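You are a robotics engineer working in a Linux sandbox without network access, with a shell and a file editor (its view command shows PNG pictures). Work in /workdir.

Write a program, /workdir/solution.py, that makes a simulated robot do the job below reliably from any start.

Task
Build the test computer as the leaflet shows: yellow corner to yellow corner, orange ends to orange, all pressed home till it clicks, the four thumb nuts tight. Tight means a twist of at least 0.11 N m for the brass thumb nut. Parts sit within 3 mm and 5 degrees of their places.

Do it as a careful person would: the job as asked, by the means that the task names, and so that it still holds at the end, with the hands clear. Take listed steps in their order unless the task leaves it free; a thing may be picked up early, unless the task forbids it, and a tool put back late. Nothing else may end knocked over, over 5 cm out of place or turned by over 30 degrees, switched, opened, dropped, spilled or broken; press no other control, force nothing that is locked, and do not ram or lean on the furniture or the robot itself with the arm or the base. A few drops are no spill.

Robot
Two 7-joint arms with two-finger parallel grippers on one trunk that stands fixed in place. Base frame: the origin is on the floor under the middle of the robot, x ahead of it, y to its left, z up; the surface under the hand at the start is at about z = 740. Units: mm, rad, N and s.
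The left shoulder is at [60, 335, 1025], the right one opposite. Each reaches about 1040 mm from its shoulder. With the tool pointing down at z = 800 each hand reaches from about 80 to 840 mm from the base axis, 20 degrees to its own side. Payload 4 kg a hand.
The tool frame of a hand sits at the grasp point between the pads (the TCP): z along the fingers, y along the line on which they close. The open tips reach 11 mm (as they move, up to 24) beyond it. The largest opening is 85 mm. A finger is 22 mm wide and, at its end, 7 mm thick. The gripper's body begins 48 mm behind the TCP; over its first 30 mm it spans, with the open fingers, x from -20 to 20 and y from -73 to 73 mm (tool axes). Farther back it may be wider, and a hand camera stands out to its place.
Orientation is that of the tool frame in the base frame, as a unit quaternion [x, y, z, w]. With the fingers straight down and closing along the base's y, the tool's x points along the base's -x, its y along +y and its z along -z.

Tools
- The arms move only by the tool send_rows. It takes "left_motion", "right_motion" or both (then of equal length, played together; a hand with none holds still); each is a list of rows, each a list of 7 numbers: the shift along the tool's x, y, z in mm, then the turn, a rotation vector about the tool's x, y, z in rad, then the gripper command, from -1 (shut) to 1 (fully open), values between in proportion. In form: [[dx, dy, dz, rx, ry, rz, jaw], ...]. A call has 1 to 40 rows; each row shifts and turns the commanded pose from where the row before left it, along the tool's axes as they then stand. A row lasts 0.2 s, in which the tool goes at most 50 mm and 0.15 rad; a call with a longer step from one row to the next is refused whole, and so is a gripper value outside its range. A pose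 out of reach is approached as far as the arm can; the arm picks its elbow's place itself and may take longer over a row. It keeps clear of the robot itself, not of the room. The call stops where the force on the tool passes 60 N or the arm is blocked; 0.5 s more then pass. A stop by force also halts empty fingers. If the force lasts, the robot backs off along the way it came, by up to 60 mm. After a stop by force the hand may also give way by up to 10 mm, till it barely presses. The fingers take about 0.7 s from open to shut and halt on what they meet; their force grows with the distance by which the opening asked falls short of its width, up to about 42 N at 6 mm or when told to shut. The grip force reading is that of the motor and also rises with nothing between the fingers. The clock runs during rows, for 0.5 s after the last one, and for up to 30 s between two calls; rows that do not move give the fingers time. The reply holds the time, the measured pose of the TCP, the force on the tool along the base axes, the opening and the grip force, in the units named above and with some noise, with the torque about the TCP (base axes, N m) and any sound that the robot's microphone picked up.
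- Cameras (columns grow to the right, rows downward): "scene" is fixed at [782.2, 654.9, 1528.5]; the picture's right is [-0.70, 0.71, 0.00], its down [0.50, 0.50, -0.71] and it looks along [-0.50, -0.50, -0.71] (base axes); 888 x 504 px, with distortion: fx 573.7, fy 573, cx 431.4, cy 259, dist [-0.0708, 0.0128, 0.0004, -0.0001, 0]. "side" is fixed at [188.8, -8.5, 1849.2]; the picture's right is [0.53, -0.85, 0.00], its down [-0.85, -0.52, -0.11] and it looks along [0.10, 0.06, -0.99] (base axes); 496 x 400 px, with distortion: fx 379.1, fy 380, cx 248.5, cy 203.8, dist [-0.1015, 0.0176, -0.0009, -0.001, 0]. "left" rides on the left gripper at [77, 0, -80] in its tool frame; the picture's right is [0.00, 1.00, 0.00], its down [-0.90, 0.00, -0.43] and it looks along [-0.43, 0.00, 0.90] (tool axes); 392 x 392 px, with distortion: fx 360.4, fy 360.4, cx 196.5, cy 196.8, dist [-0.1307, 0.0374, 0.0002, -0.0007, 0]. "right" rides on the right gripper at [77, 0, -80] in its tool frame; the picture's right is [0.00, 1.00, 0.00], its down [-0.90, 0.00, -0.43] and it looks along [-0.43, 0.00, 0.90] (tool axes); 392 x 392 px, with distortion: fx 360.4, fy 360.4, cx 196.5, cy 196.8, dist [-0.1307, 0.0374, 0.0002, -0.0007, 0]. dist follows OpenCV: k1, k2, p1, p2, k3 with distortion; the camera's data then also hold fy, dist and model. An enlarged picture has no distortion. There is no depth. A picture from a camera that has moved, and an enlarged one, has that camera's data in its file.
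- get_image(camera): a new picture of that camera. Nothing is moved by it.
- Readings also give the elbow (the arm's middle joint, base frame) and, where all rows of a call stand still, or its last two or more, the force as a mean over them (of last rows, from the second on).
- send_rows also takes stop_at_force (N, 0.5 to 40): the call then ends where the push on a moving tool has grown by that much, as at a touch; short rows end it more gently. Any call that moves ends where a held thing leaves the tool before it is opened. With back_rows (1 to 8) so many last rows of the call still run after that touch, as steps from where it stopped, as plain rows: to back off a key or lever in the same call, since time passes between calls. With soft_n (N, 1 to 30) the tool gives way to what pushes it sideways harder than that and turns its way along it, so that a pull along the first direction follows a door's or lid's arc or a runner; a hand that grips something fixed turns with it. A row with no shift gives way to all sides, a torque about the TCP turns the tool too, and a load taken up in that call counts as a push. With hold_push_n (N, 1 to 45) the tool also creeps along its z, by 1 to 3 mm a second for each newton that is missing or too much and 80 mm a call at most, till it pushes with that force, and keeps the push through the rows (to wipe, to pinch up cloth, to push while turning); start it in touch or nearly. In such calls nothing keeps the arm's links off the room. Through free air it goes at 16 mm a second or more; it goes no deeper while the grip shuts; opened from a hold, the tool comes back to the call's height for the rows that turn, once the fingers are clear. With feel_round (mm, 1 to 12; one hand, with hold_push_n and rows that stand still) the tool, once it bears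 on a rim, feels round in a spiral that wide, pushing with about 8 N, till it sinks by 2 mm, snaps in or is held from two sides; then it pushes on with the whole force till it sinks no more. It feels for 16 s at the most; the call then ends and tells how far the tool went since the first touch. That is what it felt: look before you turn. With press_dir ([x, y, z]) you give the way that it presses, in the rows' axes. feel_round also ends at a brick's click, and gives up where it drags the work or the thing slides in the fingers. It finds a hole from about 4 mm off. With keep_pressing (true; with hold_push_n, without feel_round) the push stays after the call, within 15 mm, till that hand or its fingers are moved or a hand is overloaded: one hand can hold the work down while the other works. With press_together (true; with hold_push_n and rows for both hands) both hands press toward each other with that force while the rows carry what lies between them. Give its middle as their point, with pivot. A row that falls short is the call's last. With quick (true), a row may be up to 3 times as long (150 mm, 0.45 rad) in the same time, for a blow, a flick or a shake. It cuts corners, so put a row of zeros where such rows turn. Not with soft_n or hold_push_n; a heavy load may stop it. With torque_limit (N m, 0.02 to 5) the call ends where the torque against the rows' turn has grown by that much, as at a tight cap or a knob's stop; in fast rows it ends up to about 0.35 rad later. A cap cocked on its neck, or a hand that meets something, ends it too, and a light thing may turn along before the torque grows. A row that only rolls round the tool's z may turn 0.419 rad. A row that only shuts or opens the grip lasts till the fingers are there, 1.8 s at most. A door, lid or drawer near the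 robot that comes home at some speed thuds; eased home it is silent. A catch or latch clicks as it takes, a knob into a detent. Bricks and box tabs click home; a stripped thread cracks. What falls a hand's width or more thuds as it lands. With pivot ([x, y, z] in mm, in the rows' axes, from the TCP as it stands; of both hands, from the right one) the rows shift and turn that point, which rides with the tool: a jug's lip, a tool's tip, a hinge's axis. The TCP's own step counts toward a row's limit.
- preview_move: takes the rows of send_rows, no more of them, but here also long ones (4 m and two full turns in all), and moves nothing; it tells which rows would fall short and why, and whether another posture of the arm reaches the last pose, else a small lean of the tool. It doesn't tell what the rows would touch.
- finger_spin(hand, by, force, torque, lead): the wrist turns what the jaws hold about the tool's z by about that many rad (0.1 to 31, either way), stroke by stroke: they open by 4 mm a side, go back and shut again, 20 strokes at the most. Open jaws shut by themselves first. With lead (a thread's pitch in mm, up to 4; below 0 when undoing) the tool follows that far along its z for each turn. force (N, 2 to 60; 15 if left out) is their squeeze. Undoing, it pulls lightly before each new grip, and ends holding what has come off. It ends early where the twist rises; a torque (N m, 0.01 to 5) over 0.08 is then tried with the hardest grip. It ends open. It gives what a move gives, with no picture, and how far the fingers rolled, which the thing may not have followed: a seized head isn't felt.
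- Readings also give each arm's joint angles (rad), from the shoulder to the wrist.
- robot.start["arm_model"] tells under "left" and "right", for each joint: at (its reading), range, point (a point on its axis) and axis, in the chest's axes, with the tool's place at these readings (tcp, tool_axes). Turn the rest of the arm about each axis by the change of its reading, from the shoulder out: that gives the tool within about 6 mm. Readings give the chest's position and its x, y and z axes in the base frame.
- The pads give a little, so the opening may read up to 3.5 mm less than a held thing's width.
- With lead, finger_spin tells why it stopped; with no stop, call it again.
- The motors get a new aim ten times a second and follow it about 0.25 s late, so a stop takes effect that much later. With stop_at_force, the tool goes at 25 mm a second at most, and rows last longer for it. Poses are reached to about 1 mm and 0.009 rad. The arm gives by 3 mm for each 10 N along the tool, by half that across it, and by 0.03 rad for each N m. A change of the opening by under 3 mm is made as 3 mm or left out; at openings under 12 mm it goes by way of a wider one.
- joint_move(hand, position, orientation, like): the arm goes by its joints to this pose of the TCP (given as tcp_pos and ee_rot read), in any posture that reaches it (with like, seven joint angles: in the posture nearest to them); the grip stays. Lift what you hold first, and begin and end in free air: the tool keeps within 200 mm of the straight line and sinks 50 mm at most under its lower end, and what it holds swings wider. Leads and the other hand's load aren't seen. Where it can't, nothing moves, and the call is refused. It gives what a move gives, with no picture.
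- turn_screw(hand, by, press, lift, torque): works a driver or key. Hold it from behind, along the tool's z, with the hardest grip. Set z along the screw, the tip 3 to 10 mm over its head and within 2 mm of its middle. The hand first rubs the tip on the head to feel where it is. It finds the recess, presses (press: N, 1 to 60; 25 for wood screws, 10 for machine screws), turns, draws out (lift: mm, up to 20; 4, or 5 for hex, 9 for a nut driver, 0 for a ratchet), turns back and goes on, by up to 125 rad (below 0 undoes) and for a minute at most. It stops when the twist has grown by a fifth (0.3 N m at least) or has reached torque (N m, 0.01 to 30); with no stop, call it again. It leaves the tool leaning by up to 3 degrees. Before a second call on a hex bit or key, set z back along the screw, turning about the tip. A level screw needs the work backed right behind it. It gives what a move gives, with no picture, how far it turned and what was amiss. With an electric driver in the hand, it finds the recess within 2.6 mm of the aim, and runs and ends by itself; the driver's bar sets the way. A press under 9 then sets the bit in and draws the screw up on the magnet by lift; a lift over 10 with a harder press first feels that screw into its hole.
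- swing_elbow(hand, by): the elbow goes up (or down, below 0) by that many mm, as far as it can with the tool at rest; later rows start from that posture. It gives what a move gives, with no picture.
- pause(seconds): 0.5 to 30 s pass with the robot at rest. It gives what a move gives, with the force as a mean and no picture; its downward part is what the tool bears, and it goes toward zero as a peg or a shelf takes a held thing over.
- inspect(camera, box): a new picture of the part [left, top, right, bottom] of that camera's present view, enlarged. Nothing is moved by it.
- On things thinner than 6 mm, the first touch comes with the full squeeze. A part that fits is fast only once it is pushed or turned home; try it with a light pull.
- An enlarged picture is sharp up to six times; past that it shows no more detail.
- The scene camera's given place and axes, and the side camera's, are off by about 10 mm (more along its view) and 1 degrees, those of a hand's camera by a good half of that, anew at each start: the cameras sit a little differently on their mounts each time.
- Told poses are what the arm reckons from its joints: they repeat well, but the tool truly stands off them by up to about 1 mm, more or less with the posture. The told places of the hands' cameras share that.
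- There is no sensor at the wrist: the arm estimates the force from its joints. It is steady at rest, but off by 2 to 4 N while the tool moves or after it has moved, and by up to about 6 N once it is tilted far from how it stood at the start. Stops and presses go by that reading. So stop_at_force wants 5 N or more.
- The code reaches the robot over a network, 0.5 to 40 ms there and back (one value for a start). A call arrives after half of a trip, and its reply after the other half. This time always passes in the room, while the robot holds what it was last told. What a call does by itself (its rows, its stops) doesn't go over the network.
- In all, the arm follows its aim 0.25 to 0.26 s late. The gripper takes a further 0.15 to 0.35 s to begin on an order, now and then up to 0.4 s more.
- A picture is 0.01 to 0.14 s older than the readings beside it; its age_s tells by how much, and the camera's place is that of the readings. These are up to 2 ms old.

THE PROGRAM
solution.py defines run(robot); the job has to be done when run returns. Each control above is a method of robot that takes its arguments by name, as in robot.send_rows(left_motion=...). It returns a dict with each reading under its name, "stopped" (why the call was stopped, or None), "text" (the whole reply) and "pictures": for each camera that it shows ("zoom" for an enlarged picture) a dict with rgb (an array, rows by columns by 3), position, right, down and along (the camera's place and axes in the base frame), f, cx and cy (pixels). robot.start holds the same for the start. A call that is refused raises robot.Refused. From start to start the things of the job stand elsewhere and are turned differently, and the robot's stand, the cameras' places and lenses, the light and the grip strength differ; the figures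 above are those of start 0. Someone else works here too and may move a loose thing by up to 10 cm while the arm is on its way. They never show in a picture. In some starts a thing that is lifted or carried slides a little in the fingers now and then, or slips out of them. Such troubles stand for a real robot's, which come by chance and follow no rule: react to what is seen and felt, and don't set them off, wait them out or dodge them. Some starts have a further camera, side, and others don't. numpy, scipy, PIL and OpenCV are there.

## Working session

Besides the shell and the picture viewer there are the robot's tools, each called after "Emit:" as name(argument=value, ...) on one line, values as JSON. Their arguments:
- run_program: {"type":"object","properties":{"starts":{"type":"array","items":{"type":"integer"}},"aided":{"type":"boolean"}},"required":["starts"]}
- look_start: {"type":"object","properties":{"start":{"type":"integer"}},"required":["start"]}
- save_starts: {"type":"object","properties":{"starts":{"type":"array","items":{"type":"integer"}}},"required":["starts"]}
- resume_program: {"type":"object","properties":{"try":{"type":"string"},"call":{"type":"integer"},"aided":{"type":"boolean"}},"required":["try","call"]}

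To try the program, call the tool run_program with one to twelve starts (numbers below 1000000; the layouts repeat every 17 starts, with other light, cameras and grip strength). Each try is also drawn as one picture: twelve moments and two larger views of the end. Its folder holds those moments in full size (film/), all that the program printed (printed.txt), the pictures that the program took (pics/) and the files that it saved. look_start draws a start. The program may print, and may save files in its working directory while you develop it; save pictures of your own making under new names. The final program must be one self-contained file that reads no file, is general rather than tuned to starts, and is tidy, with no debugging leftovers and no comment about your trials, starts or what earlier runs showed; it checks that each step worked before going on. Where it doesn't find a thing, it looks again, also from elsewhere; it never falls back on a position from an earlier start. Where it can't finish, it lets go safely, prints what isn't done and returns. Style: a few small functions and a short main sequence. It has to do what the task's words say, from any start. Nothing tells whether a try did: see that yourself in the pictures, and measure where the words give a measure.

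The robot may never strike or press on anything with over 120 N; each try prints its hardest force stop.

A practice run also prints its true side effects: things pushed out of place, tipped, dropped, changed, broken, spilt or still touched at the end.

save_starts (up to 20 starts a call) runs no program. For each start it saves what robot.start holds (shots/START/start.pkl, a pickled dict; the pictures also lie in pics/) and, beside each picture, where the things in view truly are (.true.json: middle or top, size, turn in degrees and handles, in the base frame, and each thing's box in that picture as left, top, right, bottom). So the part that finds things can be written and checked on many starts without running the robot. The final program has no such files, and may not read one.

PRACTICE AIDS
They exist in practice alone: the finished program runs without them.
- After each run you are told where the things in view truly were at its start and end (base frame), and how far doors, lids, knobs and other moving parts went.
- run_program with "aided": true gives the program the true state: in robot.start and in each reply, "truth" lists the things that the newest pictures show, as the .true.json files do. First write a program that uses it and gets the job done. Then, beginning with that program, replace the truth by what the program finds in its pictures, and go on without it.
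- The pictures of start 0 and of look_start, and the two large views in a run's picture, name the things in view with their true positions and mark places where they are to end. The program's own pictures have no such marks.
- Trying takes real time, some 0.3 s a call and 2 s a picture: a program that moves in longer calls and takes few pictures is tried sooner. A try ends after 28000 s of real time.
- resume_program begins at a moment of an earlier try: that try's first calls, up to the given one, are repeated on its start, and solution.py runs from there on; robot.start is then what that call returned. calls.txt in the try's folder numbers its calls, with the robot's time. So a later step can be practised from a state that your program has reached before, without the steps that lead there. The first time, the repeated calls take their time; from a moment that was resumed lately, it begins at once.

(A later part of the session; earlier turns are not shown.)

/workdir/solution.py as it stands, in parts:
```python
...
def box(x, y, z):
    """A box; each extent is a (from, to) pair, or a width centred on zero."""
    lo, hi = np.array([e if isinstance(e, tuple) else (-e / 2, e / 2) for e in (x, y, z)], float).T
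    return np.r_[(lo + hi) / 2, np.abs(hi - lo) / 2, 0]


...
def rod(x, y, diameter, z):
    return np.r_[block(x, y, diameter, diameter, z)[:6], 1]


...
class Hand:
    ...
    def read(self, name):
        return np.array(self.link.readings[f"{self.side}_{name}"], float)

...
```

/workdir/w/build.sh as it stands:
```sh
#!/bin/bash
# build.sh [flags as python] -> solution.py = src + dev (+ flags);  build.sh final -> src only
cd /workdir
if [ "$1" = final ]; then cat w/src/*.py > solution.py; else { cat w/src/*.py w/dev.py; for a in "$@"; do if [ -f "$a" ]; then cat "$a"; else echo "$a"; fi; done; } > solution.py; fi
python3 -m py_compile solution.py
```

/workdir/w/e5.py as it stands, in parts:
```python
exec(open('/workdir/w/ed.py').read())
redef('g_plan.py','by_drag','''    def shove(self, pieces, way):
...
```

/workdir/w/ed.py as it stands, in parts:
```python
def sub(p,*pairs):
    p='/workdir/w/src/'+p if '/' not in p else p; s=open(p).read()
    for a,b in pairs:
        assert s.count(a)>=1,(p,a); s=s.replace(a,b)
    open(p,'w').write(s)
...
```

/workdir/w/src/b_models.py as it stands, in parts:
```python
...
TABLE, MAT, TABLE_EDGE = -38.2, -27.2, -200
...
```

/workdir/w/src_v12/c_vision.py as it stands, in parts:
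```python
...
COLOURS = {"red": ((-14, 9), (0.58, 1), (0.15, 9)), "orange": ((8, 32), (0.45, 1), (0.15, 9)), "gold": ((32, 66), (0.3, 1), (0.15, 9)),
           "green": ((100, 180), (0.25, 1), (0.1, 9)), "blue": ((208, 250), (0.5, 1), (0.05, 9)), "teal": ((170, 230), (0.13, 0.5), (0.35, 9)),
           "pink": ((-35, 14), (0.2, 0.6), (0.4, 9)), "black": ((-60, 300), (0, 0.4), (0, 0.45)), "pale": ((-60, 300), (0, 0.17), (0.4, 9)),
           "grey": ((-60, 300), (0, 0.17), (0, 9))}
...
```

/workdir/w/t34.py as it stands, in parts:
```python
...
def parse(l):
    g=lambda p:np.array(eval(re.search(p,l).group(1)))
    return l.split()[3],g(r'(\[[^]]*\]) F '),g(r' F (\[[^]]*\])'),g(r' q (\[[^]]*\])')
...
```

```bash
cd /workdir; cut -c1-190 runs/043_start4003/log.txt | grep -vE 'overlook|watch$|refit|  hold'
```

```text
[0 0 c0] resumed /workdir/runs/041_start4003/state_612_899.00.pkl 899.0
[613 900 c1] CHECKPOINT before 11 memory module call 613 MB 101
[620 908 c2]   plan memory module [  44.8 -353.5  -27.2] tilt 1 ready slant 1 right cost 5.5 w 6 open 15/20 slant at goal 0
[629 921 c2]   grasped memory module width 6.4 of 6.0
[634 928 c2]   DEV DROP memory module [ -88.  -351.5   18.8] tilt 2 3 of 6
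[634 928 c2]   TROUBLE _ dev drop
[643 940 c2]   changes 616 643 [(380, 47.0, 12.0)]
[655 952 c7]   recognise memory module gold 1032 [ -45. -360.] 3 views 0.8 L 1 [ -47.7 -353.1  -11.2] tilt 90 mid [ 349.3 -354.1  766.8]
[655 952 c16]   plan memory module [ -47.7 -353.1  -11.2] tilt 90 ready slant 23 right cost 5.8 w 35 open 49/47 slant at goal 18 left cost 18.6 w 6 open 12/12 slant at goal 20
[663 978 c17]   grasped memory module width 35.2 of 35.0
[677 997 c18]   side check 3 views 0.7 [-1.3  0.2  1. ] [0.1 1.  0. ] 
[686 1012 c18]   grasped memory module width 6.4 of 6.0
[686 1012 c18]   release memory module [ 21.1 -30.9  95.8] tilt 72 F [-0.5 -1.7  0.3] w 35.2
[689 1015 c18]   skirted [ 20.8 -30.9  95.8] tilt 72
[704 1039 c18]     heard snap
[705 1040 c18]     insert feel:[ 0.  -0.1  4.9] 19:[ 0.4 -0.1  2.2] F4 34:[ 0.7 -0.2 -0.4] F4*
[705 1040 c18]    spots True
[705 1040 c18]   release memory module [-5.5 63.4  1.5] tilt 1 F [ 2.8 -2.3  4.1] w 6.0
[708 1044 c18]   placed, clicks 1
[709 1045 c18] CHECKPOINT before 12 memory module call 709 MB 222
[716 1057 c19]   plan memory module [  44.2 -400.5  -27.1] tilt 3 ready slant 3 right cost 6.7 w 6 open 20/15 slant at goal 0
[725 1072 c19]   grasped memory module width 6.0 of 6.0
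[733 1083 c20]   DEV DROP memory module [ -88.3 -139.6   18.8] tilt 3 2 of 5
[733 1083 c20]   TROUBLE _ dev drop
[743 1099 c20]   changes 712 743 [(1701, -57.0, -147.0)]
[753 1112 c29]   recognise memory module None 1701 [ -57. -147.] 3 views 0.74 L 1 [ -83.7 -174.1  -25.9] tilt 58 mid [ 314.1 -142.8  761.2]
[753 1112 c39]   plan memory module [ -83.7 -174.1  -25.9] tilt 58 DETOUR slant 0 DRAG left [-128.7 -174.   -25.9] tilt 58
[760 1145 c39]     feel nudge 7 False short by [-0.5 -0.4  1.8] F [ 1.  -0.6  3.6]
[761 1148 c39]     feel nudge 12 False short by [-0.6 -1.6 -0.5] F [ 1.4 -1.5  2.8]
[776 1168 c45]   recognise memory module None 0 [-145. -162.] 3 views 0.77 L 1 [-124.1 -176.8  -26. ] tilt 61 mid [ 273.8 -145.2  760.5]
[776 1168 c49]   plan memory module [-124.1 -176.8  -26. ] tilt 61 ready slant 35 right cost 5.7 w 35 open 49/47 slant at goal 39 left cost 22.7 w 6 open 12/12 slant at goal 0
[786 1195 c49]   grasped memory module width 35.2 of 35.0
[801 1214 c51]   side check 3 views 0.71 [-0.1 -0.   0.2] [-0.3  0.4  0. ] 
[810 1229 c51]   grasped memory module width 6.0 of 6.0
[810 1229 c51]   release memory module [ 27.6 -30.6  91. ] tilt 51 F [-0.9 -0.4 -0.3] w 35.2
[813 1233 c51]   skirted [ 27.7 -29.9  90.2] tilt 51
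[826 1252 c51]     heard snap
[827 1253 c51]     insert feel:[ 0.6 -0.3  5.6] 19:[ 1.2 -1.9  1.9] F3 34:[ 0.5 -1.2 -0. ] F3*
[827 1253 c51]    spots True
[827 1253 c51]   release memory module [-4.2 82.7  1.4] tilt 1 F [ 3.1 -2.6  3.2] w 6.0
[830 1257 c51]   placed, clicks 1
[832 1262 c51] END MB 222
```

```bash
cd /workdir; ls -ld --time-style=+%H:%M runs/040_* runs/039_* runs/041_* | awk '{print $6,$7}' | tr '\n' ';'; echo; ls -l --time-style=+%H:%M runs/040_start*/film.png | awk '{print $6}' | tr '\n' ' '; echo; for d in runs/040_*; do tail -1 $d/calls.txt | cut -c1-60; done; w/build.sh final; python3 w/unused.py; wc -l solution.py
```

```text
14:48 runs/039_start3080;14:21 runs/039_start3082;14:19 runs/039_start3083;14:46 runs/039_start3084;14:16 runs/039_start3086;14:22 runs/039_start3087;14:40 runs/039_start3088;14:16 runs/039_start3089;15:58 runs/040_start2040;16:06 runs/040_start2041;15:54 runs/040_start2042;15:55 runs/040_start2043;16:00 runs/040_start2044;15:51 runs/040_start2045;15:53 runs/040_start2046;16:16 runs/040_start2047;15:59 runs/040_start2048;16:11 runs/040_start2049;15:58 runs/040_start2052;15:54 runs/040_start2056;16:51 runs/041_start4000;16:51 runs/041_start4001;16:51 runs/041_start4002;16:51 runs/041_start4003;16:52 runs/041_start4004;16:51 runs/041_start4005;16:51 runs/041_start4007;16:52 runs/041_start4011;
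00:00 00:00 00:00 00:00 00:00 00:00 00:00 00:00 00:00 00:00 00:00 00:00 
1260 2230.2 s send_rows
1514 2474.4 s send_rows
1093 1968.3 s send_rows
1152 2056.3 s send_rows
1217 2207.7 s send_rows
1042 1867.6 s send_rows
1038 1886.2 s send_rows
1834 3124.6 s send_rows
1164 2142.3 s send_rows
1517 2749.7 s send_rows
1198 2152.1 s send_rows
1111 1971.4 s send_rows
once: []
unused in colouring {'count'}
undefined: set()
longest line 171 lines 1795 over140 20
long functions [('kit_parts', 39), ('fit', 36), ('recognise', 27)]
1795 solution.py
```

```bash
cd /workdir; cat w/src/f_find.py
```

```text
# ---------------------------------------------------------------- finding things

SEEN, RECOGNISED, CLEAR, SURE = 0.28, 0.36, 0.43, 0.6  # scores of a fit
STATIONS = [(x, y, MAT) for x in (-110, 130) for y in (-330, -110, 110, 330)]
Clue = collections.namedtuple("Clue", "area colour spot rise")


def fit_mount(hand):
    """How the camera sits on the gripper, from the look of the open fingers; with the score of that fit."""
    views = [hand.look(carry(hand.tool(), (4, side * 45, -6)), 26) for side in (-1, 1)]
    for view in views:
        view.pose = SAME
    found = [inv(MOUNT) @ PAD_AXES]
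    for depth, reach, cell in ((24, 12, 0.8), (4, 2, 0.4)):
        found = search(OPEN_PADS, [shift(z=d) @ found[0] for d in np.linspace(-depth, depth, 25)], views, (reach, reach, 0), cell, 3)
    guesses = [T @ shift(y=along) for T in found for along in (-5, 0, 5)]
    T, score = max((fit(OPEN_PADS, T, views, 1, (10, 10, 10, 2, 2, 2), 0.001, 16) for T in guesses), key=lambda found: found[1])
    return PAD_AXES @ inv(T), score


def calibrate(hand):
    """Roll the hand till its fingers stand out from what is behind them, and learn the camera's place."""
    q, fits = hand.read("joint angles"), []
    hand.follow([], rest=3)
    for roll in np.sign(q[6]) * np.array([1.6, 0.6, -0.4, -1.4, -2.4]):
        fits.append(fit_mount(hand))
        if fits[-1][1] > CLEAR + 0.03:
            break
        hand.follow([hand.arm.forward(np.r_[q[:6], roll])[0]], rest=3)
    hand.mount, score = max(fits, key=lambda found: found[1])
    if score < SEEN:
        raise Trouble(f"the {hand.side} camera does not show its fingers")


def take_post(bench, hand, T):
    """Bring an empty hand to rest at T, with its fingers wide open."""
    travel(bench, hand, T)
    hand.opening = 85
    hand.follow([], rest=1 + 4 * (hand.read("width") < 80))


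def visit(bench, point, distance, bearings, slants, without):
    """Take a camera to a free viewpoint with the point in sight; gives that hand and the bearing it looks toward."""
    obstacles, options = bench.obstacles(), []
    for hand, (rank, degrees), bearing in itertools.product(bench.hands, enumerate(slants), bearings):
        T = viewpoint(point, distance, bearing, degrees)
        q = None if hand.part else hand.arm.solve(T)
        if q is not None:
            options.append((rank + effort(hand, q) + (hand is not bench.active), hand, bearing, T))
    holders = [(solid, hand.tool() @ P) for hand in bench.hands if hand.part for solid, P in hand.load(False)]
    screens = [(solid, inv(P)) for solid, P in bench.things(*without) + holders if solid not in (UNSEEN, FLOORING, *without)]
    for _, hand, bearing, T in sorted(options, key=lambda option: option[0]):
        eye = (T @ hand.mount)[:3, 3]
        hidden = any(solid.hides(*carry(back, [[point + 12 * unit(eye - point)], [eye]]), 2)[0] for solid, back in screens)
        if not hidden and clearance(T, obstacles, bare(0, 85)) > 12 and posture(hand, T, obstacles) is not None:
            with contextlib.suppress(Trouble):
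                take_post(bench, hand, T)
                return hand, bearing
    return None, None


def survey(bench, point, radius, count, *without, slants=(35, 45, 25, 12), bearings=ROUND):
    """Views of a ball round the point from up to count different sides."""
    views = []
    for _ in range(count):
        hand, bearing = visit(bench, point, min(245 + radius, 380), bearings, slants, without)
        if hand is None:
            break
        views.append(bench.look(hand, point, radius, *without))
        bearings = [other for other in bearings if abs((other - bearing + 180) % 360 - 180) > 59]
    return views


def refit(bench, hand, solid, T, loose, reach=1.5, without=(), axes=SAME, focus=None):
    """Look at a solid that is within reach mm of T; gives its fitted pose and the score of the fit."""
    point, radius = focus or (carry(T, solid.middle), solid.radius + reach + 3)
    view, guesses = bench.look(hand, point, radius, *without), [T]
    if axes is SAME and slant(view.pose) > 55:
        axes = view.pose
    if reach > 2:
        tiles = [shift(*axes[:3, :2] @ place) @ T for place in itertools.product((-reach / 1.5, 0, reach / 1.5), repeat=2)]
        guesses += search(solid, tiles, [view], (reach / 3, reach / 3, 0), reach / 6.1, 3, axes)
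    fits = [fit(solid, guess, [view], min(reach, 2), loose, rounds=16, axes=axes) for guess in guesses]
    return max(fits, key=lambda found: found[1] - apart(found[0], T)[0] / 60)


def find_kit(bench):
    """Spot the mat with its holders in a whole picture, then measure the plate from close by."""
    tiles = [shift(x, y, 740 - TABLE) @ turn("z", a) for x in range(240, 720, 70) for y in range(-560, 500, 70) for a in range(-24, 25, 4)]
    for camera, first in sorted(bench.link.robot.start["pictures"].items(), key=lambda item: item[0] != "scene"):
        picture = bench.link.robot.inspect(camera=camera, box=[0, 0, *first["rgb"].shape[1::-1]])["pictures"]["zoom"]
        pose = shift(*picture["position"])
        pose[:3, :3] = np.c_[picture["right"], picture["down"], picture["along"]]
        bench.frame = T = search(KIT, tiles, [View(picture, pose, cast(picture["rgb"]))], (40, 40, 0), 10)[0]
        views = survey(bench, carry(T, (10, -12, -14)), 200, 3, PLATE, HOLDERS)
        for solid, span, cell in ((KIT, 4, 6), (PLATE, 1, 2.5)) if views else ():
            poses = [T @ shift(4 * cell * x, 4 * cell * y, 2 * cell * z) @ turn("z", cell * k / 3)
                     for x in range(-span, span + 1) for y in range(-span, span + 1) for z in (-1, 0, 1) for k in range(-2, 3)]
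            T = search(solid, poses, views, (2 * cell, 2 * cell, 0), cell)[0]
        bench.frame, score = fit(PLATE, T, views, 4, (20, 20, 20, 0.001, 0.001, 5), 0.5, 20)
        if score > CLEAR:
            return
    raise Trouble("the test frame was not found")


def find_leaflet(bench):
    """Narrow the strip behind the mat, which the hands keep out of, down to where the leaflet stands."""
    guesses = [bench.frame @ shift(x, y, TABLE) @ turn("z", a) @ turn("y", -60)
               for x in (205, 235, 265) for y in range(-150, 151, 15) for a in range(-20, 21, 2)]
    for reach in (190, 130):
        views = [view for y in (-reach, reach) for view in survey(bench, carry(bench.frame, (200, y, TABLE)), 200, 1, LEAFLET_STRIP)]
        found = search(LEAFLET, guesses, views, (15, 9, 0), 3, 40) if len(views) == 2 else []
        fits = [fit(LEAFLET, guess, views, 4, (20, 20, 1, 0.3, 0.5, 5), 0.5, 16) for guess in found]
        T, score = max(fits, key=lambda found: found[1], default=(None, 0))
        if score > CLEAR:
            bench.leaflet = LEAFLET_STAND, inv(bench.frame) @ T @ turn("y", -6)
            return


def confirm(bench, part):
    """Look closely whether the part is where it is thought to be; if not, it counts as lost."""
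    solid, views = part.solid, survey(bench, carry(part.pose, part.solid.middle), part.solid.radius + 12, 2, part)
    guesses = [search(solid, [part.pose @ turn("z", degrees + off) for off in (-3, 0, 3)], views, (5, 5, 0), solid.radius / 50 + 0.3)[0]
               for degrees in range(0, 360 // len(part.turns), 90) if views]
    fits = [fit(solid, guess, views, 1.5, (5, 5, 0.2, 3, 3, 5), 0.6) for guess in guesses]
    fits = [(score * colouring(solid, T, views), T) for T, score in fits if score > RECOGNISED]
    score, T = max(fits, key=lambda found: found[0], default=(0, None))
    if score > (SEEN if part.large else RECOGNISED):
        part.pose = T
    else:
        part.lose()


def blobs(view, mask, level, colour):
    """The connected patches of a mask as clues at that height or on a known thing over it, save for specks and thin lines."""
    eye, clues = view.pose[:3, 3], []
    scale = view.f * np.cos(np.radians(slant(view.pose))) / (eye[2] - level)
    mask = cv2.morphologyEx(mask.astype(np.uint8), cv2.MORPH_OPEN, np.ones((int(2.5 * scale) + 1,) * 2, np.uint8))
    _, _, stats, centres = cv2.connectedComponentsWithStats(mask)
    for area, spot in zip(stats[1:, 4] / scale ** 2, view.on_level(centres[1:], level)):
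        rise = (eye - spot) / (eye - spot)[2]
        ladder = spot + np.outer(range(0, 130, 2), rise)
        clues.append(Clue(area, colour, ladder[view.shows(ladder).argmax()], rise))
    return clues


def stains(bench, view, own, parts):
    """Patches of the parts' colours on the mat and the table that no known thing accounts for."""
    view.screens = [(solid, T) for solid, T in bench.things() + own if solid not in (WRIST, FLOORING, HOLDERS)]
    floor, found = bench.frame[2, 3] + TABLE + 5, []
    for colour in {colour for part in parts for colour in part.solid.painted} - {"pale"}:
        mask = view.mask(colour) & (view.mask("grey") | (colour != "black"))
        spots = view.on_level(np.c_[columns, rows], floor)
        mask[rows, columns] = view.shows(spots, 4) & (carry(inv(bench.frame), spots)[:, 0] > TABLE_EDGE + 1)
        found += blobs(view, mask, floor, colour)
    return found


def overlook(bench):
    """A view from above of the test frame, if one is to be had. That stands loose, so what sits on it is placed anew."""
    board, seated = bench.board, [part for part in bench.parts if part.seated]
    views = survey(bench, carry(bench.frame, PLATE.pieces[0, :3]), 165, 1, PLATE, *seated, slants=(4, 15))
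    if views and seated:
        views[0].screens += [(part.solid, part.pose) for part in seated if part is not board]
        guess = search(BOARD, [board.pose @ turn("z", degrees) for degrees in range(-8, 9)], views, (24, 24, 0), 2)[0]
        T, score = fit(BOARD, guess, views, 3, (5, 5, 0.01, 0.01, 0.01, 5), rounds=16)
        slide = T @ inv(board.pose)
        for part in seated if score > RECOGNISED else ():
            part.pose = slide @ part.pose
    return views[0] if views else None


def changes(bench):
    """Patches on the test frame that look other than in the remembered view."""
    before, level, kernel = bench.before, bench.frame[2, 3], np.ones((3, 3), np.uint8)
    take_post(bench, before.hand, before.tool)
    view = before.hand.look(carry(bench.frame, PLATE.pieces[0, :3]), 165, [(part.solid, part.pose) for part in bench.parts if part.seated])
    spots = view.on_level(np.dstack(np.meshgrid(*map(np.arange, view.size))), level + 4)
    new, old = np.sqrt(view.smooth + 4), np.sqrt(sample(before.smooth, before.project(spots)) + 4)
    new *= np.median(old / new, axis=(0, 1))
    mask = np.maximum(new - cv2.dilate(old, kernel), cv2.erode(old, kernel) - new).max(2) > 0.85
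    mask &= np.all(np.abs(carry(inv(bench.frame), spots) - PLATE.pieces[0, :3])[..., :2] < PLATE.pieces[0, 3:5] + 8, axis=2)
    return blobs(view, cv2.morphologyEx(mask.astype(np.uint8), cv2.MORPH_CLOSE, kernel, iterations=3), level, None)


def missing(parts):
    return [part for part in parts if part.pose is None]


def suspects(parts, clue, least):
    """One missing part of each kind that could show as this clue, with at least that share of it in sight."""
    return list({part.solid: part for part in reversed(missing(parts)) if clue.colour in (None, *part.solid.painted)
                 and least < clue.area / np.sort(np.ptp(part.solid.paint(clue.colour), axis=0))[1:].prod() < 3}.values())


def examine(bench, parts, clue, least=RECOGNISED):
    """Look at a clue from several sides. A doubtful find is only noted, in case no better one turns up."""
    radius = max(part.solid.radius for part in parts)
    views = survey(bench, clue.spot + clue.rise * radius / 2, 12 + 1.6 * radius, 3)
    if len(views) > 1:
        T, score, part = max(((*recognise(part, views, clue, bench.likelihood), part) for part in parts), key=lambda found: found[1])
        if score > (SURE if part.troubled else RECOGNISED):
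            part.pose = T
        elif score > max(SEEN if part.large else least, part.guess[0]):
            part.guess = score, T


def comb(bench, parts, least, **sides):
    """Look over the bench for the missing parts, beginning where they last were."""
    places, tried, place = [carry(bench.frame, station) for station in STATIONS], [], None
    hints = [np.r_[carry(part.last, part.solid.middle)[:2], places[0][2]] for part in missing(parts) if part.last is not None]
    while (hints or places) and missing(parts):
        place = hints.pop() if hints else places.pop(np.argmin([np.linalg.norm(other - (other if place is None else place)) for other in places]))
        for view in survey(bench, place, 200, 1, BOARD, PLATE, HOLDERS, **sides):
            own = bench.carried()
            while fresh := [clue for clue in stains(bench, view, own, parts) if suspects(parts, clue, least)
                            and all(np.linalg.norm(clue.spot - other.spot) > 12 for other in tried)]:
                tried.append(min(fresh, key=lambda clue: np.linalg.norm(clue.spot - place) / clue.area))
                examine(bench, suspects(parts, tried[-1], least), tried[-1])


def locate(bench, parts):
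    """Search for the missing parts: where they were left, on the test frame, then all over the bench from several sides."""
    for part in missing(parts):
        if part.last is not None and bench.likelihood(part, part.last) == 1:
            corners = carry(part.last, part.solid.corners)
            examine(bench, [part], Clue(0, None, np.r_[corners.mean(0)[:2], corners[:, 2].min()], np.eye(3)[2]))
    for clue in sorted(changes(bench), key=lambda clue: -clue.area)[:3] if bench.before and missing(parts) else ():
        if suspects(parts, clue, 0.1):
            examine(bench, suspects(parts, clue, 0.1), clue, SEEN)
    for least, slants, bearings in ((0.25, (8, 20, 32), ROUND), (0.15, (30, 20, 40), ROUND[:6]), (0.1, (30, 20, 40), ROUND[6:])):
        comb(bench, parts, least, slants=slants, bearings=bearings)
        for part in missing(parts):
            part.pose = part.guess[1]


def watch(bench):
    """Make sure that the tall loose parts are still where they were, as the hands pass close by them."""
    tall = [part for part in bench.parts if part.solid in (COOLER, FAN, CARD) and part.pose is not None and not part.seated]
    views = tall and survey(bench, np.mean([carry(part.pose, part.solid.middle) for part in tall], axis=0), 200, 1, *tall, slants=(20, 8, 32))
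    for part, view in itertools.product(tall, views):
        view.screens = [(solid, T) for solid, T in bench.things(part) if solid not in (FLOORING, FURNITURE)]
        if fit(part.solid, part.pose, [view], 1.5, (1, 1, 0.1, 1, 1, 1), 0.5)[1] < CLEAR:
            confirm(bench, part)
    locate(bench, tall)


def take_stock(bench):
    """Find all the parts, the tall ones first, so that the hands keep clear of them."""
    for part in bench.parts:
        part.pose = None if part.home is None else bench.frame @ part.home
    for large in (True, False):
        group = [part for part in bench.parts if part.large == large]
        for part in group:
            if part.pose is not None:
                confirm(bench, part)
        locate(bench, group)
```

```bash
cd /workdir; grep -n -A14 'def colouring' w/src/c_vision.py; awk 'length>150 {print FILENAME": "FNR": "length": "$0}' w/src/*.py
```

```text
135:def colouring(solid, T, views, cue=None):
136-    """A factor of about 1 or less for how well the solid's colours show in the views; the cue must be in sight."""
137-    points, names = solid.patches
138-    counts = {name: np.array([2.0 * (name != cue), 3]) for name in solid.painted}
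139-    for view in views:
140-        shown = view.shows(carry(T, points)) & ~solid.hides(points, carry(inv(T), view.pose[:3, 3]))
141-        x, y = view.project(carry(T, points[shown])).round().astype(int).T
142-        for name, count in counts.items():
143-            met = view.mask(name)[y, x][names[shown] == name]
144-            count += met.sum(), len(met)
145-    shares = {name: met / seen for name, (met, seen) in counts.items()}
146-    return (0.35 + 0.8 * np.mean(list(shares.values()))) * min(0.3 + 2 * shares.get(cue, 1), 1)
147-
148-
149-def evidence(view, colours, size):
w/src/b_models.py: 49: 151: FURNITURE = Solid([box((-140, 300), (-730, -488), (TABLE, 17)), box((-140, 300), (-730, -515), (TABLE, 30)), box((-170, 330), (425, 750), (TABLE, 50)),
w/src/b_models.py: 147: 171:     black=[box(88, (20, 48.7), (29, 32)), *(piece for s in (-1, 1) for piece in (block(s * 42.8, 34.3, 2.4, 28.8, (32, 68)), block(s * 38.6, 47.5, 10.8, 2.4, (32, 68))))])
w/src/b_models.py: 149: 156: CARD = Solid([box((-1.6, 18.4), (-88.6, -87.6), (1.5, 77.2)), box((-1.6, 18.4), (-109.2, -87.6), (76.2, 77.2))], [rod(9.1, -101.6, 5.7, (77.2, 77.2))], 1.2,
w/src/c_vision.py: 33: 155:             self.masks = {name: np.all([(low <= c) & (c <= high) for c, (low, high) in zip(channels, ranges)], axis=0) for name, ranges in COLOURS.items()}
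w/src/g_plan.py: 143: 156:         foot = Solid([box(1, 1, (carry(start, self.part.solid.corners)[:, 2].min() - 6, start[2, 3]))]).at(shift(*carry(start, self.part.solid.middle)[:2]))
```

```bash
cd /workdir; cp solution.py /tmp/before.py; python3 - <<'EOF'
exec(open('/workdir/w/ed.py').read())
sub('b_models.py',
 ("    black=[box(88, (20, 48.7), (29, 32)), *(piece for s in", "    black=[box(88, (20, 48.7), (29, 32)),\n           *(piece for s in"),
 ("(76.2, 77.2))], [rod(9.1, -101.6, 5.7, (77.2, 77.2))], 1.2,\n", "(76.2, 77.2))],\n             [rod(9.1, -101.6, 5.7, (77.2, 77.2))], 1.2,\n"),
 (", box((-170, 330), (425, 750), (TABLE, 50)),\n                   box((-200, 900), (-900, -735), (TABLE, 900)), box((-600", ",\n                   box((-170, 330), (425, 750), (TABLE, 50)), box((-200, 900), (-900, -735), (TABLE, 900)),\n                   box((-600"))
sub('c_vision.py', ("zip(channels, ranges)], axis=0) for name, ranges in COLOURS.items()}", "zip(channels, ranges)], axis=0)\n                          for name, ranges in COLOURS.items()}"))
EOF
w/build.sh final; python3 - <<'EOF'
import ast
print('same AST:', ast.dump(ast.parse(open('/tmp/before.py').read()))==ast.dump(ast.parse(open('/workdir/solution.py').read())))
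EOF
cp solution.py w/final_v13.py; rm -rf w/src_v13; cp -r w/src w/src_v13; grep -n 'open(\|pickle\|truth' solution.py | head
```

```text
same AST: True
```

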